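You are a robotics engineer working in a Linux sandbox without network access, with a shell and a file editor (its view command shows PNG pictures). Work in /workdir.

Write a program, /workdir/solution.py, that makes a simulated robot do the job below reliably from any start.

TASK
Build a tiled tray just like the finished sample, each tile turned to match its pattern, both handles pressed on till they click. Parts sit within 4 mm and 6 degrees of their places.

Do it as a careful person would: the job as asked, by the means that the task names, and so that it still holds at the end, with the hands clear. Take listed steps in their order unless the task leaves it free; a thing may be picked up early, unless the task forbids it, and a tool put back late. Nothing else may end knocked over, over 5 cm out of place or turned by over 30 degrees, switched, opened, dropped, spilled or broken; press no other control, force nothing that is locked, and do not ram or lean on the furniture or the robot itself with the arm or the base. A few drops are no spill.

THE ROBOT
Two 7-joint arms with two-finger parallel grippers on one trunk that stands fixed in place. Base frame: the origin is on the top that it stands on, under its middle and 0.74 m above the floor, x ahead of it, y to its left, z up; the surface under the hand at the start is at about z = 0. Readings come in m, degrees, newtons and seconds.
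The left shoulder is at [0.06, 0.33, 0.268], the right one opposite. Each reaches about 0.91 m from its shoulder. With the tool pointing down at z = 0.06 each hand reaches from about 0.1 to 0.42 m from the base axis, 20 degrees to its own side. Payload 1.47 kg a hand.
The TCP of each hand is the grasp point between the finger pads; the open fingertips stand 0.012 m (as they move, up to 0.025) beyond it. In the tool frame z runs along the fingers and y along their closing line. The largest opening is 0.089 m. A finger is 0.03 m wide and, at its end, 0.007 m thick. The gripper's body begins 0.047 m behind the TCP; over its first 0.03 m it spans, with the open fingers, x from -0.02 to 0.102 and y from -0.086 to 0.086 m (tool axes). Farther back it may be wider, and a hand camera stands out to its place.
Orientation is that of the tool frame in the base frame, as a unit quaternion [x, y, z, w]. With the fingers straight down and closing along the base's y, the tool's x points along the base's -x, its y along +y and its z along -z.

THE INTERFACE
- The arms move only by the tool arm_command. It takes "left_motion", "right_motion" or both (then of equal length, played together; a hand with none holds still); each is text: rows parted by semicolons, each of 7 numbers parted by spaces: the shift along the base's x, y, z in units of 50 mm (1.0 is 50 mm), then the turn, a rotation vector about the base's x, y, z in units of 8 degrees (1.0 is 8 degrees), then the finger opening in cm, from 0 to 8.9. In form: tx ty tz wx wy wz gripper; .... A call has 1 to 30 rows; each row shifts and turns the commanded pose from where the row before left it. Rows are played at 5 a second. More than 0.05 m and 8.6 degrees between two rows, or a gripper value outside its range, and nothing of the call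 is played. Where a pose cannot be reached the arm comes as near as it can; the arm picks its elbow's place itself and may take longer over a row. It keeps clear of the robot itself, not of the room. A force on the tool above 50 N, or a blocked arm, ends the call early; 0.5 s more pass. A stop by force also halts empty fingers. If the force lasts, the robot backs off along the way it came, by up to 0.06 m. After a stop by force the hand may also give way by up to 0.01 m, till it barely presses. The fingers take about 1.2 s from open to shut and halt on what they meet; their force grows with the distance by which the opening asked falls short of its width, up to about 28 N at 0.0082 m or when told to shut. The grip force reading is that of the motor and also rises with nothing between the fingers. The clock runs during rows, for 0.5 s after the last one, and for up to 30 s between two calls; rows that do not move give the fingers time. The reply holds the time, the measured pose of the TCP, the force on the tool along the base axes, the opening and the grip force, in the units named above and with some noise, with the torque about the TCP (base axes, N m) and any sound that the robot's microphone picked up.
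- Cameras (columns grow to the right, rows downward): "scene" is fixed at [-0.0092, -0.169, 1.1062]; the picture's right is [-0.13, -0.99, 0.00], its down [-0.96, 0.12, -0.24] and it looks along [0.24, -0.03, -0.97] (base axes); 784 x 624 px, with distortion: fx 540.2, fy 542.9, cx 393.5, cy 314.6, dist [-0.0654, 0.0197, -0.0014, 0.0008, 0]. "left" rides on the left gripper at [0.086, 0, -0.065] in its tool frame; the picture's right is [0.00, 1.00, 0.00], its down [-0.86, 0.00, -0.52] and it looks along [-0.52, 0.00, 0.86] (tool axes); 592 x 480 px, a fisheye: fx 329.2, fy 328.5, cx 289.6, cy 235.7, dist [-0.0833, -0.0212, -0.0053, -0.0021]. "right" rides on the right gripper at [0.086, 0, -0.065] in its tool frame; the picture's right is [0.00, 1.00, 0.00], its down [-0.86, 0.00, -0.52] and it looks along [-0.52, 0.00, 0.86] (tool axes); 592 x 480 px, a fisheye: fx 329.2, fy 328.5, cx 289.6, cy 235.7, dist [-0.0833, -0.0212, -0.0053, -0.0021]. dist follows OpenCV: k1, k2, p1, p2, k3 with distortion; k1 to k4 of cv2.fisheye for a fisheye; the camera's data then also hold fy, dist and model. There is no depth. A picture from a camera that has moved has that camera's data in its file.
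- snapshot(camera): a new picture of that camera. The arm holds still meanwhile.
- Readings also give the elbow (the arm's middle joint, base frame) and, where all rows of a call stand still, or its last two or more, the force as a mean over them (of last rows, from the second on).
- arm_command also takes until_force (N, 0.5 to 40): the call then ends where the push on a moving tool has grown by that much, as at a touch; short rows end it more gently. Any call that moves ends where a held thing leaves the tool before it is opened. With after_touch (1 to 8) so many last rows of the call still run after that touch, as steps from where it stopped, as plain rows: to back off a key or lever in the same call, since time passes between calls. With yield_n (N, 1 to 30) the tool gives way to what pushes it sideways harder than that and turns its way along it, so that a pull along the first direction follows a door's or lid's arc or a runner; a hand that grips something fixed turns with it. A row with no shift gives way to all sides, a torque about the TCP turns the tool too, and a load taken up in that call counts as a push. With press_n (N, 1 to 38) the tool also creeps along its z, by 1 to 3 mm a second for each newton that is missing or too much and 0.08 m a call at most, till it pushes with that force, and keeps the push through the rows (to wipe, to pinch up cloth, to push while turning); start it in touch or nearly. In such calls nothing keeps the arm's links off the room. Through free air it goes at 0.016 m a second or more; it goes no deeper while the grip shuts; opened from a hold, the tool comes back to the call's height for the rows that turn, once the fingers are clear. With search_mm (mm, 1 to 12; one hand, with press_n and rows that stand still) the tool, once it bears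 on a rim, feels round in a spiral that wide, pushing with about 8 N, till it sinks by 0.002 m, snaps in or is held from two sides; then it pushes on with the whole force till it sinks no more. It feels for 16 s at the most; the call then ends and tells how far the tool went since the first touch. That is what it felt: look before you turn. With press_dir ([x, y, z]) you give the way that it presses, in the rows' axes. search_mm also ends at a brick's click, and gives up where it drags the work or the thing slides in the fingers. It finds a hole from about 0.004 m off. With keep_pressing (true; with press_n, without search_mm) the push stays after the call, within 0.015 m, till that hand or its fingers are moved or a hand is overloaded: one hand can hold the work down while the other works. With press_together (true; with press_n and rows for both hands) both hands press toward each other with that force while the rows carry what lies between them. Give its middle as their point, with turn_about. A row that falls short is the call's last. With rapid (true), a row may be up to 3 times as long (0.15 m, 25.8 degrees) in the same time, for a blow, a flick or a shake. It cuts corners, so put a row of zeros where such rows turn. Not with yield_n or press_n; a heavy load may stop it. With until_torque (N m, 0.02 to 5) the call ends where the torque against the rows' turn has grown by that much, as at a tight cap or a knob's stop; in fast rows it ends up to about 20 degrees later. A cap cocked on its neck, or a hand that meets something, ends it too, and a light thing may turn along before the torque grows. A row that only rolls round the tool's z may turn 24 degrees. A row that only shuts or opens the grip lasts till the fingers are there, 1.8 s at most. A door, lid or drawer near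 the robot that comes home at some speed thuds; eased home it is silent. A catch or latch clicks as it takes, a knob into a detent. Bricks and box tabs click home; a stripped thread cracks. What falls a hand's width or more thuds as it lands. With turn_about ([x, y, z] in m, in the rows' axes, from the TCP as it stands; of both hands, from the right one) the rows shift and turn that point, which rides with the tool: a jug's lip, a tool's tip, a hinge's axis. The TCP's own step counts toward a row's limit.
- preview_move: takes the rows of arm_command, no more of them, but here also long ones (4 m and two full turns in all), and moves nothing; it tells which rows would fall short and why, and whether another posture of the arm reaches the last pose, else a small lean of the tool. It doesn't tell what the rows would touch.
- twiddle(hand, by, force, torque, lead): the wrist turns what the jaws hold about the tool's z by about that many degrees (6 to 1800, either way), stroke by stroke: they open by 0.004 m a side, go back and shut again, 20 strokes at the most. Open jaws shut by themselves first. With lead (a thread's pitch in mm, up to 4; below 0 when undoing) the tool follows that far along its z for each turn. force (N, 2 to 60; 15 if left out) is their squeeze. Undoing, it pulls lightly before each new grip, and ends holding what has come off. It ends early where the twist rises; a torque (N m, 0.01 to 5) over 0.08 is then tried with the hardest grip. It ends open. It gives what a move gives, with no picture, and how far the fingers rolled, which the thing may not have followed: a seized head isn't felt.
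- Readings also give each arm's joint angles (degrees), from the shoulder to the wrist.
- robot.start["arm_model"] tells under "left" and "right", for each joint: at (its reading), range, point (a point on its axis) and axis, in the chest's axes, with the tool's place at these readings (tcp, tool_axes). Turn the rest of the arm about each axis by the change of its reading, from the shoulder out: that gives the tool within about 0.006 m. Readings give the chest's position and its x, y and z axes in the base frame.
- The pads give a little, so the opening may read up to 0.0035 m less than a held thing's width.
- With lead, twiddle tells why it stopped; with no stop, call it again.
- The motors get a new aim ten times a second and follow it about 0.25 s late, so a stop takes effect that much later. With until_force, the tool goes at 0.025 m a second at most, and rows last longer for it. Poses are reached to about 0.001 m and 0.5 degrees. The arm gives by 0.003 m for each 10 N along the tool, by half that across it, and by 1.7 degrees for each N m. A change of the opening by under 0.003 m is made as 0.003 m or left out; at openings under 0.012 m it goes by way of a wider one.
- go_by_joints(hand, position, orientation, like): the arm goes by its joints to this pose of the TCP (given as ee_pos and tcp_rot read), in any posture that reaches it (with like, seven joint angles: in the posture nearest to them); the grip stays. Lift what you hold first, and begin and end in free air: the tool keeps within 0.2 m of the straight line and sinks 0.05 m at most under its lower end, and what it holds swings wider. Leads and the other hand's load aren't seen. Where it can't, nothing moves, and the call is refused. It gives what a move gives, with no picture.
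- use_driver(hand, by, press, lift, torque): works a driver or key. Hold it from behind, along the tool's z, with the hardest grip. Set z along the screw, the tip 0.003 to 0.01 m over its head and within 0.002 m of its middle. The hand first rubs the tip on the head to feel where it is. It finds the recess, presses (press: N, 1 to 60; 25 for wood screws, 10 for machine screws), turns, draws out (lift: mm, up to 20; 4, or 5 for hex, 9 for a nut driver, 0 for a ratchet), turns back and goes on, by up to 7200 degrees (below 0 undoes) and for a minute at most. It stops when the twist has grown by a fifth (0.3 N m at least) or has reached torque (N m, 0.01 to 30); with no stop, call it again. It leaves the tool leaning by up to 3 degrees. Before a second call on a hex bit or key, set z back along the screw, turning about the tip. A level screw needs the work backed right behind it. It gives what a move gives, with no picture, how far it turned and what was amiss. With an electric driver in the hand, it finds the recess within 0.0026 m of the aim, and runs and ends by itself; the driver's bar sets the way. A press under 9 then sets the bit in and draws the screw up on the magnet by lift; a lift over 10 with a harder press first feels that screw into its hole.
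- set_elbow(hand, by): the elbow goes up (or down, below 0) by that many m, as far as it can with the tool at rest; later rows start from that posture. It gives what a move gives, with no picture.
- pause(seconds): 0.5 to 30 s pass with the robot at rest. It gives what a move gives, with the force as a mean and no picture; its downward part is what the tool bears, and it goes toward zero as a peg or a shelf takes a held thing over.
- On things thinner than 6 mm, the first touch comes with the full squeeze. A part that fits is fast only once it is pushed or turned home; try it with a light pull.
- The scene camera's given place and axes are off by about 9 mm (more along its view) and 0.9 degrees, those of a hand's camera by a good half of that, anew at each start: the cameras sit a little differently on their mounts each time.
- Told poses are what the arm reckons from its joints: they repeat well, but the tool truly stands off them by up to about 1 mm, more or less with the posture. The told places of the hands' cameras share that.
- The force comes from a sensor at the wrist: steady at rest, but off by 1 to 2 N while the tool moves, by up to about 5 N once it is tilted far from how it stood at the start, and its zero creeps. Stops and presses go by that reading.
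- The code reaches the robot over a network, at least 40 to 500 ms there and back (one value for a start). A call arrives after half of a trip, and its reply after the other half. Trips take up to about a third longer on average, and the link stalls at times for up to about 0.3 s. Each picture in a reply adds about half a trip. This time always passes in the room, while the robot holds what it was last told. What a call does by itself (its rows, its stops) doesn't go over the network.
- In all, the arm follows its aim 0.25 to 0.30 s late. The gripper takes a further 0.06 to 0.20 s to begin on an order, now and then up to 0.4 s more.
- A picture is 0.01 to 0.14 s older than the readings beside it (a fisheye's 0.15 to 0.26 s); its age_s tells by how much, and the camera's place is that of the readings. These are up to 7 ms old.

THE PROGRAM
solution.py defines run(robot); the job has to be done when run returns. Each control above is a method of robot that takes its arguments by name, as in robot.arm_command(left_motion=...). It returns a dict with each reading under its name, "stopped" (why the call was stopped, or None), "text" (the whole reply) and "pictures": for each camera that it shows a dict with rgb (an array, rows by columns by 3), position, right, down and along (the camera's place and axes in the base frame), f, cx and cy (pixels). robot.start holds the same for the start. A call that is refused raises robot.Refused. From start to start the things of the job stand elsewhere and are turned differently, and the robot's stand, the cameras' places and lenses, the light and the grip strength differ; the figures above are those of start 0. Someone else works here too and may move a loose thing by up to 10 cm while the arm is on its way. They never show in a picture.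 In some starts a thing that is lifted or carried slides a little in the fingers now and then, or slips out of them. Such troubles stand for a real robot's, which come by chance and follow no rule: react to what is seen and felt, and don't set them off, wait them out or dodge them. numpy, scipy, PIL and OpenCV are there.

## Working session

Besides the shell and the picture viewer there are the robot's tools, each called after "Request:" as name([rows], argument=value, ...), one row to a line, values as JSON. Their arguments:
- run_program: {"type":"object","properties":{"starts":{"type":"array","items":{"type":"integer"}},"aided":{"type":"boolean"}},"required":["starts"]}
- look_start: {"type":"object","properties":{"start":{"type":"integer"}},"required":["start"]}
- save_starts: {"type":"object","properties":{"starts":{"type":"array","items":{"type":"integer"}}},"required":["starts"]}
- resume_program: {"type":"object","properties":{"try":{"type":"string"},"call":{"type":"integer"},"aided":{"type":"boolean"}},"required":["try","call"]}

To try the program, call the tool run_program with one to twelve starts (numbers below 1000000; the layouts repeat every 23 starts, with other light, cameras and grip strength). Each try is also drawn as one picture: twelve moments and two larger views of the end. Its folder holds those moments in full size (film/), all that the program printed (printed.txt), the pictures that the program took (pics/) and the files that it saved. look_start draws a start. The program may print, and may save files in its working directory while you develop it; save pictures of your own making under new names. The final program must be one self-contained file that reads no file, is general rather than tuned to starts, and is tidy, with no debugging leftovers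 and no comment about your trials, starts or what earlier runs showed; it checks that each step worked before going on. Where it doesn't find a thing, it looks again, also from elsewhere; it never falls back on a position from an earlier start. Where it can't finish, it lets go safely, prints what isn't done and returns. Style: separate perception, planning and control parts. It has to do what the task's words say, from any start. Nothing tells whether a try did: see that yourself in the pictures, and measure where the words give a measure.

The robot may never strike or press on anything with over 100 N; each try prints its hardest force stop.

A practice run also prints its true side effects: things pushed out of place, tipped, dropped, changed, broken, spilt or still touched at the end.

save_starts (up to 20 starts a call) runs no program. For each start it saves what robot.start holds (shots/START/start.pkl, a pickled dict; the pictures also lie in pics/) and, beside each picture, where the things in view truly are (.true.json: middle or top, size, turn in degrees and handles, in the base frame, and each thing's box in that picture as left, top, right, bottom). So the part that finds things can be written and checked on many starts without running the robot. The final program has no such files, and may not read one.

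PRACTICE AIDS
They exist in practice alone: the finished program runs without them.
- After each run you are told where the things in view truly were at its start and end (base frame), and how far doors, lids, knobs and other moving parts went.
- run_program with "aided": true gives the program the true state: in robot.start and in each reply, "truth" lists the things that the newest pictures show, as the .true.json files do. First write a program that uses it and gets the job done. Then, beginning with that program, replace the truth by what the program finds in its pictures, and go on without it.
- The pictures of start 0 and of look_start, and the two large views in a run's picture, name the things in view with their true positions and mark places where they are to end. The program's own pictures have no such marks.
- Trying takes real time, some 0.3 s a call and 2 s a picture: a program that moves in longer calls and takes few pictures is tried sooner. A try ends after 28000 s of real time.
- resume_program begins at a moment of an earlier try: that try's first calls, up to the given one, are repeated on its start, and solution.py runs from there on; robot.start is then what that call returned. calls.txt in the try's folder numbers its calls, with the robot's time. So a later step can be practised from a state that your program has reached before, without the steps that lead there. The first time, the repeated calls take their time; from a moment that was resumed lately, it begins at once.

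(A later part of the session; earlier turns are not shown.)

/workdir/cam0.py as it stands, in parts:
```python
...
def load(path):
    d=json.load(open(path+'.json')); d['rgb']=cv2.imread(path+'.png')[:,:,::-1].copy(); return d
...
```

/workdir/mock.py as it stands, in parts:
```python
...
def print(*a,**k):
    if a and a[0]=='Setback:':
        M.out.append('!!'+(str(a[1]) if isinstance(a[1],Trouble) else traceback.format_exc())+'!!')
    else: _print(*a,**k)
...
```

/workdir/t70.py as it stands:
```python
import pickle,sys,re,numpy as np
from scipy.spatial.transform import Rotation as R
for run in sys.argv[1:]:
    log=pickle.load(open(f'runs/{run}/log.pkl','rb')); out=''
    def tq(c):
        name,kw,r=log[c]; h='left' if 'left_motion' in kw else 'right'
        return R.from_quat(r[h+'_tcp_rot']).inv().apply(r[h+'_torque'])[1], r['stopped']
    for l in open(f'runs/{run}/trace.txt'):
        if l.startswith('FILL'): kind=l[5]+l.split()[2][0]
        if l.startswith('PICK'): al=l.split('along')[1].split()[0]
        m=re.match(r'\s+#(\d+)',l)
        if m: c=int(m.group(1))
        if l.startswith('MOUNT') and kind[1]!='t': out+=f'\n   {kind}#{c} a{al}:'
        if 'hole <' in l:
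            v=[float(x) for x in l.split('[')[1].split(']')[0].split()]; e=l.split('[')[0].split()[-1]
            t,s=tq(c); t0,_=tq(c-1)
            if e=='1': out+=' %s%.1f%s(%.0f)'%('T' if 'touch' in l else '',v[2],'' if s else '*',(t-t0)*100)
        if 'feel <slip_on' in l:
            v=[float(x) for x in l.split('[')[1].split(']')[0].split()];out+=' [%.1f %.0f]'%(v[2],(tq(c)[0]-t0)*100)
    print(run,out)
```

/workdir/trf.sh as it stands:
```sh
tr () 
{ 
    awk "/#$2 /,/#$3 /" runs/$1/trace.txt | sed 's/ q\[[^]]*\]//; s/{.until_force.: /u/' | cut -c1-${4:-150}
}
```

```bash
cd /workdir; . trf.sh; tr 018_start27 78 125 170; cat t67.py
```

```text
   #78 t160 arm r p[ 334.8 -229.5   86.8] F[-0.1, -0.3, -1.1] w16.0/25   
MOUNT 
   #79 t161 go_ r p[ 370.6 -109.5   95.1] F[-0.1, -0.2, -0.6] w16.0/25 offlike 7  
   #80 snap 23
       fit_part <measure_held m1.00 moved [ 0.13  0.54 -1.72] [-2.06 -0.88 -0.17]
       fit_part <measure_held m1.00 moved [0.09 0.01 0.01] [-0.28  0.11  0.03]
   #81 t163 arm r p[351.9 -44.5  95. ] F[0.0, -0.7, -0.9] w16.0/25   
   #82 snap 24
       fit_outlines <fit_tray m0.97 moved [ 0.39  0.6  -0.02] 0.14
   #83 t164 arm r p[363.7 -69.7  86.4] F[-0.1, -0.2, -0.6] w16.0/24   
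   #84 t165 arm r p[365.3 -69.   85. ] F[-0.2, -0.2, -0.8] w16.0/25   
   #85 t169 arm r p[366.5 -68.8  76.8] F[-0.4, -0.4, 0.2] w16.0/24 u2} stopped in row 15 (right hand): TOUCH 
       hole <touch_pins 0 [0.71 5.84 0.42]
   #86 t170 arm r p[365.7 -69.2  85.8] F[-0.1, -0.1, -0.7] w16.0/25   
   #87 t171 arm r p[363.9 -69.4  78.5] F[0.1, -0.5, -0.5] w16.0/25   
   #88 t174 arm r p[363.4 -69.5  73.2] F[-0.5, -0.5, -0.7] w16.0/25 u2} stopped in row 15 (right hand): TOUCH 
       hole <touch_pins 1 [ 0.75  5.45 -0.08]
   #89 t176 arm r p[364.6 -68.7  77.8] F[-0.1, -0.3, -0.8] w16.0/25   
   #90 t176 arm r p[365.7 -74.   78.5] F[-0.4, 0.0, -0.9] w16.0/25   
   #91 t179 arm r p[365.6 -74.3  74.6] F[-0.5, -0.3, 0.0] w16.0/25 u2} stopped in row 7 (right hand): TOUCH 
       feel <find_pin [0.52 0.68 6.85] [-0.11 -0.1   0.13]
       hole <find_pin 0 [-0.32  0.65 -0.03]
   #92 t180 arm r p[365.2 -74.7  78. ] F[0.1, -0.3, -0.9] w16.0/24   
   #93 t182 arm r p[365.4 -74.4  74.5] F[-0.2, -0.6, 0.3] w16.0/25 u2} stopped in row 8 (right hand): TOUCH 
       feel <find_pin [0.62 0.85 6.75] [-0.11 -0.1   0.13]
       hole <find_pin 0 [-0.53  0.59 -0.13]
   #94 t183 arm r p[364.9 -74.7  78.2] F[0.1, -0.1, -0.8] w16.0/25   
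   #95 t185 arm r p[365.4 -74.5  74.5] F[-0.4, -0.3, 0.6] w16.0/25 u2} stopped in row 9 (right hand): TOUCH 
       feel <find_pin [0.6  0.81 6.75] [ 0.   -0.09  0.12]
       hole <find_pin 0 [-0.55  0.56 -0.11]
   #96 t186 arm r p[365.1 -74.9  78.1] F[0.0, -0.4, -0.8] w16.0/25   
   #97 t188 arm r p[365.1 -74.8  74.1] F[-0.2, -0.6, -0.1] w16.0/25 u2} stopped in row 8 (right hand): TOUCH 
       feel <find_pin [0.42 0.68 6.35] [-0.11 -0.1   0.13]
       hole <find_pin 0 [-0.9   0.25 -0.53]
   #98 t190 arm r p[365.  -74.5  78.4] F[-0.2, 0.0, -0.8] w16.0/25   
   #99 t192 arm r p[365.3 -75.1  73.6] F[-0.5, -0.9, 0.6] w16.0/25 u2} stopped in row 10 (right hand): TOUCH 
       feel <find_pin [0.7  0.51 5.85] [-0.12  0.01  0.01]
       hole <find_pin 0 [-0.84 -0.24 -1.2 ]
   #100 t194 arm r p[364.3 -74.3  78.7] F[0.1, -0.3, -0.8] w16.0/25   
   #101 t196 arm r p[364.  -74.4  74.6] F[0.0, -0.1, -0.8] w16.0/25 u2} stopped in row 7 (right hand): TOUCH 
       feel <find_pin [0.17 0.95 6.85] [-0.12  0.01  0.13]
       hole <find_pin 0 [-1.98  0.87 -0.2 ]
   #102 t197 arm r p[364.3 -75.9  78.3] F[0.0, -0.4, -0.9] w16.0/25   
   #103 t199 arm r p[365.  -75.3  73.6] F[-0.2, -0.5, 0.3] w16.0/25 u2} stopped in row 9 (right hand): TOUCH 
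       feel <find_pin [0.66 0.51 5.85] [-0.12  0.01  0.01]
       hole <find_pin 0 [-1.17 -0.38 -1.2 ]
   #104 t200 arm r p[364.6 -75.4  78.6] F[-0.1, -0.2, -0.5] w16.0/25   
   #105 t203 arm r p[364.3 -75.1  73. ] F[0.0, -0.2, -0.4] w16.0/25 u2} stopped in row 9 (right hand): TOUCH 
       feel <find_pin [0.69 0.5  5.25] [ 0.01 -0.21  0.01]
       hole <find_pin 0 [-1.67  0.01 -1.45]
   #106 t204 arm r p[367.4 -74.6  78.5] F[0.0, -0.1, -1.0] w16.0/25   
   #107 t207 arm r p[367.3 -74.6  73.6] F[0.3, -0.1, 0.0] w16.0/25 u2} stopped in row 9 (right hand): TOUCH 
       feel <find_pin [0.53 0.52 5.86] [ 0.03 -0.32  0.12]
       hole <find_pin 0 [ 1.44  0.08 -0.68]
   #108 t208 arm r p[366.4 -75.3  78.3] F[-0.1, -0.1, -0.6] w16.0/25   
   #109 t210 arm r p[366.  -75.4  74.6] F[0.1, -0.2, -0.1] w16.0/25 u2} stopped in row 7 (right hand): TOUCH 
       feel <find_pin [0.19 0.79 6.86] [0.08 0.26 0.01]
       hole <find_pin 0 [-0.34 -0.52 -0.49]
   #110 t211 arm r p[364.  -75.4  78. ] F[0.0, 0.1, -0.6] w16.0/25   
   #111 t214 arm r p[364.4 -75.3  72.9] F[-0.1, -0.6, 0.0] w16.0/25 u2} stopped in row 9 (right hand): TOUCH 
       feel <find_pin [0.99 0.22 5.15] [ 0.1   0.03 -0.11]
       hole <find_pin 0 [-1.74 -0.29 -1.87]
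   #112 t215 arm r p[363.8 -74.9  79.4] F[-0.2, -0.2, -0.5] w16.0/25   
   #113 t218 arm r p[363.8 -75.2  72.4] F[0.0, -0.5, -0.7] w16.0/25 u2} stopped in row 12 (right hand): TOUCH 
       feel <find_pin [0.92 0.33 4.65] [ 0.09  0.15 -0.11]
       hole <find_pin 0 [-2.38 -0.07 -2.53]
   #114 t219 arm r p[365.9 -76.   79. ] F[-0.3, -0.2, -0.7] w16.0/25   
   #115 t222 arm r p[365.9 -75.5  73.6] F[-0.4, -0.6, 0.8] w16.0/25 u2} stopped in row 10 (right hand): TOUCH 
       feel <find_pin [0.49 1.18 5.85] [ 0.11 -0.08 -0.11]
       hole <find_pin 0 [-0.24 -0.79 -1.  ]
   #116 t223 arm r p[365.9 -75.9  78.5] F[0.0, -0.2, -0.9] w16.0/25   
   #117 t226 arm r p[365.7 -75.9  73.9] F[-0.5, -0.3, 0.1] w16.0/25 u2} stopped in row 9 (right hand): TOUCH 
       feel <find_pin [0.63 0.9  6.15] [ 0.1   0.03 -0.11]
       hole <find_pin 0 [-0.58 -1.13 -0.86]
   #118 t227 arm r p[364.8 -72.   78.4] F[-0.1, -0.3, -1.0] w16.0/25   
   #119 t229 arm r p[365. -72.  74.] F[-0.4, -0.6, 0.4] w16.0/24 u2} stopped in row 9 (right hand): TOUCH 
       feel <find_pin [0.42 1.02 6.25] [ 0.1   0.03 -0.11]
       hole <find_pin 0 [-0.52  2.83 -0.76]
   #120 t230 arm r p[362.7 -74.8  78.5] F[0.0, -0.1, -0.7] w16.0/25   
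   #121 t233 arm r p[363.2 -75.   73.3] F[-0.3, -1.0, 0.2] w16.0/25 u2} stopped in row 10 (right hand): TOUCH 
       feel <find_pin [0.76 0.46 5.55] [-0.02  0.02 -0.22]
       hole <find_pin 0 [-2.87 -0.   -1.48]
>>> Setback: the long rail does not find its pin
RECOVER 
   #122 t234 arm r p[362.8 -74.8  90.4] F[-0.2, -0.2, -0.5] w16.0/25   
SET_DOWN 
   #123 t236 go_ r p[ 427.3 -171.9  129.8] F[-0.1, -0.2, -0.6] w16.0/25 offlike 0  
   #124 t237 go_ r p[ 513.4 -266.3   87. ] F[0.0, -0.1, -0.5] w16.0/25 offlike 1  
   #125 t239 arm r p[ 513.9 -268.4   56.3] F[-0.4, -0.8, -0.6] w16.0/24   
import pickle,sys,numpy as np
np.set_printoptions(precision=2,suppress=True,linewidth=180)
log=pickle.load(open(f'runs/{sys.argv[1]}/log.pkl','rb'))
for i in map(int,sys.argv[2:]):
    n,k,r=log[i]; m=[v for a,v in k.items() if 'motion' in a][0]; rows=np.array([x.split() for x in m.split(';')],float)
    h='left' if 'left_motion' in k else 'right'
    print(i,len(rows),'sum',rows[:,:3].sum(0)*50,rows[:,3:6].sum(0)*8,{a:v for a,v in k.items() if 'motion' not in a},np.array(r[h+'_ee_pos'])*1000,r[h+'_contact_force'],r[h+'_torque'],'|',r['stopped'],'|',r['text'].split('chest axes')[1][60:])
```

```bash
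cd /workdir; . trf.sh; tr 018_start29 730 775 170; python - <<'E'
import pickle
log=pickle.load(open('/workdir/runs/018_start29/log.pkl','rb'))
for c in (745,746): print(c,log[c][1],log[c][2]['text'])
E
```

```text
   #730 t1205 arm r p[ 370.4 -723.7  111.9] F[-0.3, 0.3, -1.1] w10.9/28   
MOUNT 
   #731 t1208 go_ r p[ 362.2 -461.5  109.5] F[-0.4, 0.1, -1.2] w10.9/28 offlike 0  
   #732 t1209 go_ r p[ 386.8 -301.9  138.8] F[-0.6, 0.2, -0.8] w10.9/28 offlike 0  
   #733 snap 130
       fit_part <measure_held m0.74 moved [-0.62  0.13 -2.74] [0.82 0.05 0.2 ]
       fit_part <measure_held m0.73 moved [-1.53  0.02 -0.13] [0.4  2.25 0.24]
   #734 t1212 arm r p[ 363.  -365.5  138.1] F[-0.5, -0.2, -0.8] w10.9/28   
   #735 snap 131
       fit_outlines <fit_tray m0.85 moved [ 0.62 -1.3   0.25] -0.30
   #736 t1214 arm r p[ 382.7 -332.5  131. ] F[-0.2, 0.2, -0.6] w10.9/28   
   #737 t1215 arm r p[ 388.6 -334.4  111.7] F[-0.8, 0.1, -0.6] w10.9/28   
   #738 t1217 arm r p[ 389.2 -334.2  106.8] F[-0.1, 0.2, 0.1] w10.9/28 u2} stopped in row 10 (right hand): TOUCH 
       hole <touch_pins 0 [0.64 5.54 3.25]
   #739 t1218 arm r p[ 388.1 -334.1  114. ] F[-0.5, -0.2, -1.1] w10.9/28   
   #740 t1219 arm r p[ 385.2 -333.6  105.7] F[-0.4, 0.9, -0.8] w10.9/28   
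   #741 t1224 arm r p[ 380.9 -331.2   97.4] F[-0.6, 0.3, -0.3] w10.9/28 u2} stopped in row 22 (right hand): TOUCH 
       hole <touch_pins 1 [ 1.22  6.63 -3.86]
   #742 t1225 arm r p[ 386.  -332.3  103.3] F[-0.9, 0.4, -0.8] w10.9/28   
   #743 t1226 arm r p[ 384.6 -337.1  103.3] F[-0.4, 0.2, -0.5] w10.9/28   
   #744 t1228 arm r p[ 384.4 -337.2  100.1] F[-0.6, 0.3, -0.4] w10.9/28 u2} stopped in row 7 (right hand): TOUCH 
       feel <find_pin [1.35 1.38 6.58] [-0.23  0.13 -0.19]
       hole <find_pin 0 [-0.16  1.21 -0.5 ]
   #745 t1229 arm r p[ 384.3 -337.2  104.2] F[-0.5, 0.2, -1.0] w10.9/28   
   #746 t1231 arm r p[ 384.4 -337.6  100. ] F[-1.1, 0.2, -0.4] w10.9/28 u2} stopped in row 7 (right hand): TOUCH 
       feel <find_pin [1.41 1.12 6.48] [-0.23  0.13 -0.19]
       hole <find_pin 0 [-0.06  0.82 -0.6 ]
   #747 t1232 arm r p[ 384.2 -337.8  104. ] F[-0.8, 0.0, -1.0] w10.9/28   
   #748 t1234 arm r p[ 384.  -337.7  100.2] F[-0.5, 0.1, -0.8] w10.9/28 u2} stopped in row 8 (right hand): TOUCH 
       feel <find_pin [1.24 1.13 6.68] [-0.23  0.13 -0.19]
       hole <find_pin 0 [-0.42  0.62 -0.4 ]
   #749 t1235 arm r p[ 384.4 -337.5  104.1] F[-0.7, 0.2, -1.3] w10.9/29   
   #750 t1238 arm r p[ 383.8 -337.4   99.5] F[-1.1, 0.4, -0.3] w10.9/28 u2} stopped in row 8 (right hand): TOUCH 
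       feel <find_pin [1.17 1.37 5.98] [-0.23  0.13 -0.19]
       hole <find_pin 0 [-0.69  0.86 -1.1 ]
   #751 t1239 arm r p[ 384.2 -337.6  104.4] F[-0.7, 0.5, -1.2] w10.9/28   
   #752 t1241 arm r p[ 383.9 -337.6   99.5] F[-1.3, 0.1, -0.1] w10.9/28 u2} stopped in row 9 (right hand): TOUCH 
       feel <find_pin [1.36 1.32 5.98] [-0.23  0.13 -0.19]
       hole <find_pin 0 [-0.54  0.69 -1.1 ]
   #753 t1242 arm r p[ 384.  -337.6  104.4] F[-0.4, 0.2, -1.0] w10.9/28   
   #754 t1245 arm r p[ 383.6 -337.6   99.3] F[-1.2, 0.4, -0.2] w10.9/28 u2} stopped in row 10 (right hand): TOUCH 
       feel <find_pin [1.12 1.32 5.78] [-0.23  0.13 -0.19]
       hole <find_pin 0 [-0.83  0.61 -1.3 ]
   #755 t1246 arm r p[ 384.  -337.7  104.1] F[-0.8, 0.3, -1.1] w10.9/28   
   #756 t1248 arm r p[ 383.5 -337.8   99.2] F[-1.1, 0.7, -0.2] w10.9/28 u2} stopped in row 9 (right hand): TOUCH 
       feel <find_pin [1.08 1.17 5.68] [-0.23  0.13 -0.19]
       hole <find_pin 0 [-0.87  0.39 -1.4 ]
   #757 t1250 arm r p[ 383.5 -337.8  104.5] F[-0.9, 0.4, -1.0] w10.9/28   
   #758 t1252 arm r p[ 383.6 -337.6   99.5] F[-0.7, 0.5, -1.0] w10.9/28 u2} stopped in row 9 (right hand): TOUCH 
       feel <find_pin [1.27 1.51 5.98] [-0.23  0.13 -0.19]
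       hole <find_pin 0 [-0.83  0.61 -1.1 ]
   #759 t1253 arm r p[ 383.8 -338.1  103.6] F[-0.9, 0.5, -1.1] w10.9/28   
   #760 t1256 arm r p[ 383.7 -338.    99.2] F[-1.8, 0.0, 0.5] w10.9/28 u2} stopped in row 8 (right hand): TOUCH 
       feel <find_pin [1.31 1.15 5.68] [-0.23  0.13 -0.19]
       hole <find_pin 0 [-0.63  0.25 -1.4 ]
   #761 t1257 arm r p[ 383.5 -338.1  104. ] F[-1.0, 0.3, -1.0] w10.9/28   
   #762 t1259 arm r p[ 383.5 -337.8   98.9] F[-0.9, 0.1, -0.5] w10.9/28 u2} stopped in row 9 (right hand): TOUCH 
       feel <find_pin [1.28 1.2  5.38] [-0.23  0.13 -0.19]
       hole <find_pin 0 [-0.87  0.39 -1.7 ]
   #763 t1260 arm r p[ 383.8 -338.1  103.9] F[-0.3, 0.0, -0.9] w10.9/28   
   #764 t1263 arm r p[ 383.4 -337.7   98.9] F[-1.6, 0.6, -0.3] w10.9/28 u2} stopped in row 9 (right hand): TOUCH 
       feel <find_pin [1.2  1.38 5.38] [-0.23  0.13 -0.19]
       hole <find_pin 0 [-1.    0.46 -1.7 ]
   #765 t1264 arm r p[ 383.7 -338.3  104.4] F[-0.7, 0.1, -1.0] w10.9/28   
   #766 t1267 arm r p[ 383.3 -338.2   98.8] F[-1.3, 0.7, 0.1] w10.9/28 u2} stopped in row 10 (right hand): TOUCH 
       feel <find_pin [1.09 0.89 5.28] [-0.23  0.13 -0.19]
       hole <find_pin 0 [-0.96 -0.05 -1.8 ]
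   #767 t1268 arm r p[ 383.2 -338.2  104.3] F[-0.5, 0.2, -1.2] w10.9/28   
   #768 t1270 arm r p[ 383.  -338.    98.3] F[-0.9, 0.2, -0.9] w10.9/28 u2} stopped in row 10 (right hand): TOUCH 
       feel <find_pin [1.12 0.88 4.78] [-0.23  0.13 -0.19]
       hole <find_pin 0 [-1.3   0.07 -2.3 ]
   #769 t1272 arm r p[ 384.5 -338.6  104.5] F[-0.7, 0.4, -1.2] w10.9/28   
   #770 t1274 arm r p[ 384.  -338.3   99.5] F[-1.2, 0.4, -0.1] w10.9/28 u2} stopped in row 9 (right hand): TOUCH 
       feel <find_pin [1.23 1.51 5.98] [-0.23  0.13 -0.19]
       hole <find_pin 0 [-0.26  0.04 -1.1 ]
   #771 t1275 arm r p[ 382.9 -337.5  104.4] F[-0.5, 0.5, -0.7] w10.9/28   
   #772 t1278 arm r p[ 383.3 -337.6   98.3] F[-1.5, 0.3, -0.2] w10.9/28 u2} stopped in row 10 (right hand): TOUCH 
       feel <find_pin [1.66 1.15 4.78] [-0.23  0.13 -0.19]
       hole <find_pin 0 [-1.12  0.53 -2.3 ]
   #773 t1279 arm r p[ 383.8 -338.2  104.6] F[-0.5, 0.0, -1.0] w10.9/28   
   #774 t1282 arm r p[ 383.6 -338.1   98.7] F[-0.8, 0.4, -0.6] w10.9/27 u2} stopped in row 10 (right hand): TOUCH 
       feel <find_pin [1.45 1.41 5.18] [-0.23  0.13 -0.19]
       hole <find_pin 0 [-0.7   0.13 -1.9 ]
>>> Setback: the handle does not find its pin
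RECOVER 
   #775 t1283 arm r p[ 383.5 -338.1  113.9] F[-0.7, 0.2, -0.8] w10.9/28   
745 {'right_motion': '0.00011 -0.00004 0.07840 -0.00000 0.00000 -0.00000 0.10000;-0.00103 -0.00279 0.00000 0.00000 0.00000 0.00000 0.10000'} t: 1229.0
left_ee_pos: [0.1624, 0.6124, 0.2996]
left_tcp_rot: [0.175, 0.985, -0.002, 0.0]
left_contact_force: [1.0, 0.1, -1.2]
left_torque: [-0.01, 0.15, 0.0]
left_gripper_width: 0.0889
left_gripper_force: 0.0
left_joint angles: [-68.7, -35.1, -1.1, 136.4, -0.6, 78.9, 90.4]
left_elbow: [0.013, 0.2132, 0.5381]
right_ee_pos: [0.3843, -0.3372, 0.1042]
right_tcp_rot: [0.991, -0.133, -0.034, 0.001]
right_contact_force: [-0.5, 0.2, -1.0]
right_torque: [-0.04, -0.08, 0.0]
right_gripper_width: 0.0109
right_gripper_force: 28.4
right_joint angles: [-3.2, -13.3, 1.8, 152.7, 1.1, 44.5, 12.9]
right_elbow: [0.0439, -0.3271, 0.5651]
right joints allow a turn about the tool's z of: [170.0, -230.0]
chest position: [0.0, 0.0001, 0.268]
chest axes: [[1.0, 0.0, 0.0], [0.0, 1.0, 0.0], [0.0, 0.0, 1.0]]
746 {'right_motion': '-0.00002 0.00001 -0.01400 -0.00000 0.00000 -0.00000 0.10000;-0.00002 0.00001 -0.01400 -0.00000 0.00000 -0.00000 0.10000;-0.00002 0.00001 -0.01400 -0.00000 0.00000 -0.00000 0.10000;-0.00002 0.00001 -0.01400 -0.00000 0.00000 -0.00000 0.10000;-0.00002 0.00001 -0.01400 -0.00000 0.00000 -0.00000 0.10000;-0.00002 0.00001 -0.01400 -0.00000 0.00000 -0.00000 0.10000;-0.00002 0.00001 -0.01400 -0.00000 0.00000 -0.00000 0.10000;-0.00002 0.00001 -0.01400 -0.00000 0.00000 -0.00000 0.10000;-0.00002 0.00001 -0.01400 -0.00000 0.00000 -0.00000 0.10000;-0.00002 0.00001 -0.01400 -0.00000 0.00000 -0.00000 0.10000;-0.00002 0.00001 -0.01400 -0.00000 0.00000 -0.00000 0.10000;-0.00002 0.00001 -0.01400 -0.00000 0.00000 -0.00000 0.10000;-0.00002 0.00001 -0.01400 -0.00000 0.00000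 -0.00000 0.10000;-0.00002 0.00001 -0.01400 -0.00000 0.00000 -0.00000 0.10000;-0.00002 0.00001 -0.01400 -0.00000 0.00000 -0.00000 0.10000', 'until_force': 2} t: 1231.0
left_ee_pos: [0.1624, 0.6124, 0.2996]
left_tcp_rot: [0.175, 0.985, -0.002, 0.0]
left_contact_force: [1.0, -0.1, -1.2]
left_torque: [0.02, 0.14, -0.01]
left_gripper_width: 0.0889
left_gripper_force: 0.1
left_joint angles: [-68.7, -35.1, -1.1, 136.4, -0.6, 79.0, 90.4]
left_elbow: [0.013, 0.2132, 0.5381]
right_ee_pos: [0.3844, -0.3376, 0.1]
right_tcp_rot: [0.991, -0.133, -0.034, 0.001]
right_contact_force: [-1.1, 0.2, -0.4]
right_torque: [-0.01, -0.11, 0.01]
right_gripper_width: 0.0109
right_gripper_force: 28.0
right_joint angles: [-3.3, -12.7, 1.8, 153.0, 1.1, 43.6, 12.9]
right_elbow: [0.047, -0.328, 0.565]
right joints allow a turn about the tool's z of: [170.0, -230.0]
chest position: [0.0, 0.0001, 0.268]
chest axes: [[1.0, 0.0, 0.0], [0.0, 1.0, 0.0], [0.0, 0.0, 1.0]]
stopped in row 7 (right hand): the force on the tool changed by as much as was asked; the commanded pose now lies on the row's line, as far along as the tool got
```

```bash
cd /workdir; grep -A22 -m1 "^PRESS" runs/018_start24/trace.txt | sed 's/ q\[[^]]*\]//' | cut -c1-170; grep -A14 "^PRESS" runs/018_start27/trace.txt | sed 's/ q\[[^]]*\]//' | cut -c1-170 | head -32
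```

```text
PRESS_HANDLE 
   #622 t1241 arm r p[ 259.9 -131.6  139.4] F[0.0, 0.0, 0.0] w0.0/22   
   #623 t1244 go_ r p[325.1 -60.8 128.6] F[-0.1, -0.2, 0.3] w0.0/22 offlike 0  
   #624 snap 112
       fit_outlines <fit_tray m0.42 moved [1.17 0.26 0.36] -0.03
   #625 t1248 go_ r p[321.1 -92.3 131.6] F[-0.1, -0.1, 0.1] w0.0/22 offlike 1  
   #626 snap 113
       fit_outlines <fit_tray m0.99 moved [0.6  0.06 0.13] -0.20
   #627 t1251 go_ r p[325.2 -60.5 128.5] F[0.2, -0.3, 0.1] w0.0/21 offlike 1  
   #628 t1253 arm r p[390.9   0.8 128.4] F[0.0, -0.2, 0.2] w0.0/21   
   #629 t1254 arm r p[391.6   0.9 107.8] F[0.4, -0.1, 0.3] w0.0/21   
   #630 t1259 arm r p[395.3   4.6  99.4] F[-0.1, -0.3, 1.4] w0.0/22 {'until_force': 30} stopped in row 19 (right hand): TOUCH 
   #631 t1260 arm r p[395.    4.5 107.4] F[0.1, -0.3, -0.2] w0.0/22   
>>> Setback: the right hand does not get to where it should
RECOVER 
   #632 t1262 arm r p[395.    4.5 107.3] F[0.0, -0.3, -0.2] w4.2/0   
   #633 t1264 arm r p[394.5   4.4 121.9] F[0.0, -0.3, 0.0] w4.2/0   
   #634 t1266 arm r p[394.5   4.4 121.6] F[0.0, -0.2, 0.0] w88.9/0   
   #635 t1268 go_ r p[284.8 -78.1 142. ] F[0.3, 0.0, -0.1] w88.9/0 offlike 2  
   #636 snap 114
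   #637 t1271 go_ r p[309.9 -42.  142. ] F[0.0, -0.2, 0.1] w88.9/0 offlike 5  
   #638 snap 115
   #639 t1276 go_ r p[290.8 223.  254. ] F[0.1, 0.1, -0.1] w88.9/0 offlike 4  
PRESS_HANDLE 
   #1006 t1914 arm r p[241.9 -14.6 139.3] F[1.7, 0.2, 0.1] w0.0/22   
   #1007 t1917 go_ r p[425.6  26.7 129.1] F[1.7, 0.1, 0.3] w0.0/22 offlike 1  
   #1008 snap 249
       fit_outlines <fit_tray m1.00 moved [ 0.18 -0.9   0.47] -0.27
   #1009 t1918 arm r p[425.6  25.5 109.2] F[1.9, 0.1, 0.3] w0.0/22   
   #1010 t1923 arm r p[426.6  25.3  99.1] F[1.1, -0.2, 1.2] w0.0/22 {'until_force': 30} stopped in row 18 (right hand): TOUCH {'heard': 'snap'}
   #1011 t1924 arm r p[425.3  25.5 108.3] F[2.0, -0.1, 0.0] w0.0/22   
   #1012 t1925 arm r p[425.3  26.1 128.9] F[1.9, -0.2, 0.1] w0.0/22   
PRESS_HANDLE 
   #1013 t1927 go_ r p[299.2   1.7 128.7] F[2.0, -0.1, 0.4] w0.0/22 offlike 10  
   #1014 snap 250
       fit_outlines <fit_tray m0.44 moved [0.14 0.28 0.65] 0.09
   #1015 t1931 go_ r p[292.9 -40.  122.7] F[1.6, -0.3, 0.4] w0.0/22 offlike 1  
   #1016 snap 251
       fit_outlines <fit_tray m1.00 moved [0.85 0.53 0.42] 0.21
   #1017 t1936 go_ r p[299.    1.9 128. ] F[1.9, -0.1, 0.2] w0.0/22 offlike 7  
   #1018 t1937 arm r p[209.3 -15.5 127.9] F[2.2, 0.2, -0.1] w0.0/22   
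   #1019 t1938 arm r p[210.9 -14.9 108.4] F[2.0, 0.4, 0.4] w0.0/22   
   #1020 t1942 arm r p[211.1 -14.8  98.8] F[1.4, -0.5, 1.7] w0.0/22 {'until_force': 30} stopped in row 15 (right hand): TOUCH {'heard': 'snap'}
   #1021 t1943 arm r p[211.  -14.8 108.2] F[1.8, 0.0, 0.1] w0.0/22   
   #1022 t1944 arm r p[210.1 -14.9 128.3] F[1.9, 0.0, -0.2] w0.0/22   
   #1023 t1946 arm r p[209.8 -15.  127.9] F[1.8, -0.1, 0.0] w88.4/0   
   #1024 t1948 go_ r p[344.7 -39.2 132.5] F[1.8, 0.0, 0.1] w88.4/0 offlike 4  
```

```bash
cd /workdir; timeout 300 python t70.py 018_start14 018_start17 018_start24 018_start26 018_start28 018_start32 018_start33 018_start42 018_start43 | grep -v ':$' | cut -c1-260
```

```text
018_start14 
   lr#40 a-26: T-5.1(-4) -8.0*(1) [-0.2 -2]
   lr#119 a-86: T-2.2(2) -0.3(-31) -0.6(-18) -1.9(-14) -1.7(-0) -2.9(-10) -3.0(1) -4.2(-29) [12.7 0] [12.5 2] [13.0 -21] [12.0 -8] [11.2 15] [11.1 -17] [11.1 11] [11.2 19] [11.1 12] [11.0 14]
018_start17 
   lr#70 a-58: T-2.3(-16) -7.5*(-1) [-0.0 -11]
   lr#153 a-26: T0.5(-21) -8.4*(-4) [0.2 4]
   sr#484 a-1: T-0.6(-12) -0.8(-6) -0.7(3) -0.6(7) 1.2(8) -0.3(-6) 2.6(2) 2.1(-10) 3.0(-5) -7.2*(4) [0.6 5]
   sr#555 a-1: T1.4(-4) 0.6(4) -1.8(-13) -2.0(-2) 2.3(-13) 1.3(-2) 3.2(4) 1.3(0) 3.9(-9) 5.0(-4) 2.3(8) 3.9(-1) 3.9(-1) 1.8(6) 3.6(-3) 0.5(-8) 1.5(-4)
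   sr#641 a-1: T-0.2(-9) 1.6(3) -0.8(6) 2.8(-5) 1.2(-4) -0.4(-5) 2.5(-4) 2.8(6) 0.6(3) 2.1(-5) -1.1(4) 2.4(-10) 1.9(-1)
018_start24 
   lr#65 a-26: T0.9(-22) -6.6*(-2) [0.3 -2]
   lr#104 a-26: T1.1(-18) -7.7*(0) [0.0 3]
   sr#393 a-1: T-2.3(-4) 2.8(-4) -0.8(2) -5.3(-9) [0.2 -6]
   sr#452 a-60: T0.3(-11) -5.9*(1) [0.5 -3]
   h[#498 a-1: T-3.3(-3) 2.9(-7) 4.1(-5) 3.2(-9) -6.8*(-1) [1.8 -5]
   h[#585 a-1: T-0.2(-7) 1.1(0) -2.3(-1) 0.6(-10) 2.1(13) -5.6(15) [1.3 10]
018_start26 
   lr#41 a-26: T0.6(-0) -5.8*(-1) [0.6 0]
   lr#80 a-26: T1.4(4) -7.2*(1) [-0.1 0]
   sr#384 a-16: T-0.4(-14) -6.7*(-1) [0.0 5]
   sr#453 a-60: T0.7(-22) -5.5*(-1) [0.4 -8]
   h[#481 a-1: T-0.1(-4) -4.3(-4) [1.6 -1]
   h[#572 a-1: T-1.3(-5) -1.9(-8) -6.4*(1) [3.3 2]
018_start28 
   lr#72 a-58: T-1.1(-19) -6.8*(1) [-0.1 -25]
   lr#156 a-26: T-5.7(-13) -1.8(5) -6.6*(1) [0.7 -3]
   sr#524 a-1: T-1.2(-2) -0.7(2) -1.3(3) -1.1(-2) -0.4(3) -5.2*(-0) [0.5 3]
   sr#600 a-16: T-4.2(-1) -0.4(-9) 3.6(2) -0.2(-1) -8.0*(-3) [0.3 3]
   h[#696 a-1: T-5.8(-17)
   h[#774 a-1: T-7.1(-4)
   h[#851 a-1: T5.9(-9) -6.5(5) [1.5 -0]
   h[#1002 a-17: T-3.3(-2) -0.3(-7) -1.4(-10) -1.1(-6) -0.6(-0) -0.5(4) -1.6(-6) -0.9(-5) -1.2(-1) -1.0(3)
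   h[#1086 a-17: T-1.1(-2) 1.2(-3) -1.9(-18) -3.2(1) -1.7(-14) 2.2(-7) -1.8(-2) -1.8(1) 2.0(-5) -1.2(-0) 0.7(-8) 1.8(0) 0.3(-0)
   h[#1164 a-17: T-2.9(-5)
   h[#1241 a-17: T-3.4(-6) -1.3(-5) 2.0(1) -1.0(-3) -0.3(-0) 0.6(-4) 2.5(6) 0.4(-0) 1.4(6) 0.9(10) 0.9(4) 2.8(4) 2.5(7) 1.8(8) 0.1(5) 0.5(4)
   h[#1381 a-1: T-1.3(-4) 2.1(-3) -0.0(-8) -1.6(-1) -1.0(-11) -1.3(-22) 1.7(-3) -1.9(-15) -0.5(-5) -1.3(-3)
   h[#1452 a-17: T-3.0(-7)
018_start32 
   lr#41 a-26: T0.5(-4) -8.1*(-0) [0.5 0]
   lr#69 a-26: T-0.5(-16) -6.7*(-4) [0.4 -14]
   sr#365 a-1: T-1.6(-5) -4.4(2) [10.1 11] [0.8 3]
   sr#421 a-16: T-0.2(-21) -1.3(1) -7.0*(2) [11.2 5] [2.5 12]
   h[#453 a-50: T-1.8(-8) 1.6(1) -3.4(4) 1.4(10) -1.0(-7) 1.1(-7) 2.1(2) 1.2(2) 2.4(-2) 1.5(-7) 0.7(-1) 1.5(-4) 2.7(-4) -1.3(-9) -1.9(-8) -2.3(-8) -0.7(-2)
   h[#535 a-1: T-2.1(-9) -2.4(5) -2.0(5) -5.7*(-3) [3.2 1]
   h[#592 a-1: T-3.4(-6)
   h[#670 a-1: T-2.0(-10) 1.9(1) 1.2(11) -2.4(-3) 1.9(-2) 3.6(-1) 3.3(-10) 0.5(6) -1.4(2) -1.4(-2) 1.8(4) 1.7(1) 1.7(-20) 1.4(-2) -3.5(5) 1.4(-4) 2.2(-2)
   h[#753 a-1: T-0.4(-15) 1.4(-2) -2.8(-2) -2.6(1) -6.7(1) [1.4 -2]
018_start33 
   lr#42 a-26: T-1.0(-3) -7.4*(3) [0.0 5]
   lr#109 a-26: T-0.1(-11) -0.5(-6) -7.1*(-6) [0.3 -7]
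   sr#548 a-1: T-1.2(-1) 2.2(-1) -0.6(-1) -4.4(-1) [0.5 -1]
   sr#606 a-1: T-0.8(-13) 3.5(6) -1.0(1) 2.9(-1) -0.9(-1) -1.5(-1) -0.3(1) 3.2(-4) -0.8(1) 1.3(-3) -0.2(-4)
   sr#678 a-1: T0.6(-18) 0.4(2) -1.0(-3) -1.6(-8) -0.8(-3) 3.4(-6) 3.2(5) 2.8(-4) 0.1(-14) 1.8(-5) -5.9*(-6) [1.6 -3]
   h[#724 a-1: T-3.1(-12)
   h[#802 a-1: T-2.5(-8) 0.1(-2) 0.6(2) -0.9(-6) 4.0(-3) -7.2*(12) [1.2 7]
   h[#869 a-1: T-3.2(1) 3.7(-0) 2.9(0) 3.9(-6) 2.5(2) 0.8(-2) 0.6(4) 4.1(-1) 1.5(-6) 1.3(-1) -0.3(3) 1.8(10) 4.5(-13) 2.7(2) 4.5(-14) -5.0(6) [4.5 7] [1.5 9]
018_start42 
   lr#41 a-58: T0.8(-36) -8.7*(4) [0.1 -12]
   lr#81 a-86: T-0.4(-18) -0.8(-5) -6.7*(2) [-0.0 6]
   sr#420 a-1: T-1.1(-4) -7.0*(3) [0.1 5]
   sr#473 a-60: T-0.2(3) -4.4(-1) [7.3 9] [6.0 3] [5.7 2] [0.9 2]
   h[#525 a-1: T-4.4(-8) 3.2(-8) 2.8(15) -1.3(-13) -0.3(-12) 1.6(-5) -1.4(-5) -0.1(-5) 1.5(1) -3.0(-10) 1.8(-6) -0.5(9) -2.0(-7)
   h[#629 a-1: T-3.1(-3)
   h[#708 a-1: T-2.4(2) 1.1(0) 2.2(3) -0.2(-0) 1.9(12) 0.2(-1) -0.1(0) 0.8(4) 1.5(1) 1.1(-11) 0.7(-5) 0.9(2) 0.4(2) 0.0(6) 1.3(-0) 0.4(-1)
   h[#802 a-1: T-2.8(-4) -6.9*(-13) [2.2 -7]
   h[#869 a-1: T7.7(-3)
   h[#947 a-1: T-0.8(-3) 1.4(3) 0.2(1) -2.1(8) 0.8(-1) 0.7(-1) -0.2(4) -0.1(1) -1.8(-11) 1.4(-12) 0.5(-12) 1.3(-13) 3.0(-4)
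   h[#1021 a-1: T-0.4(-5) -1.4(-15) -1.6(-19) -4.6(-7) [3.1 5]
018_start43 
   lr#42 a-26: T-0.6(-14) -8.1*(-6) [0.2 -2]
   lr#87 a-26: T-0.4(-14) -8.4*(3) [-0.0 -13]
   sr#404 a-1: T7.5(-1) -3.7(-4) 0.7(6) -0.3(-8) -0.1(-8) 0.2(1) -7.4*(-2) [0.6 -7]
   sr#468 a-60: T-1.5(-17) -6.7*(-4) [0.1 -4]
   h[#502 a-1: T1.8(-11) -1.5(2) 0.5(-1) -0.4(4) -6.7*(-4) [1.4 -9]
   h[#537 a-1: T-0.7(-4) -2.2(-15) 0.2(5) -1.2(-2) -1.6(-10) -1.9(-9) -2.1(5) -6.5(-4) [1.6 -9]
```

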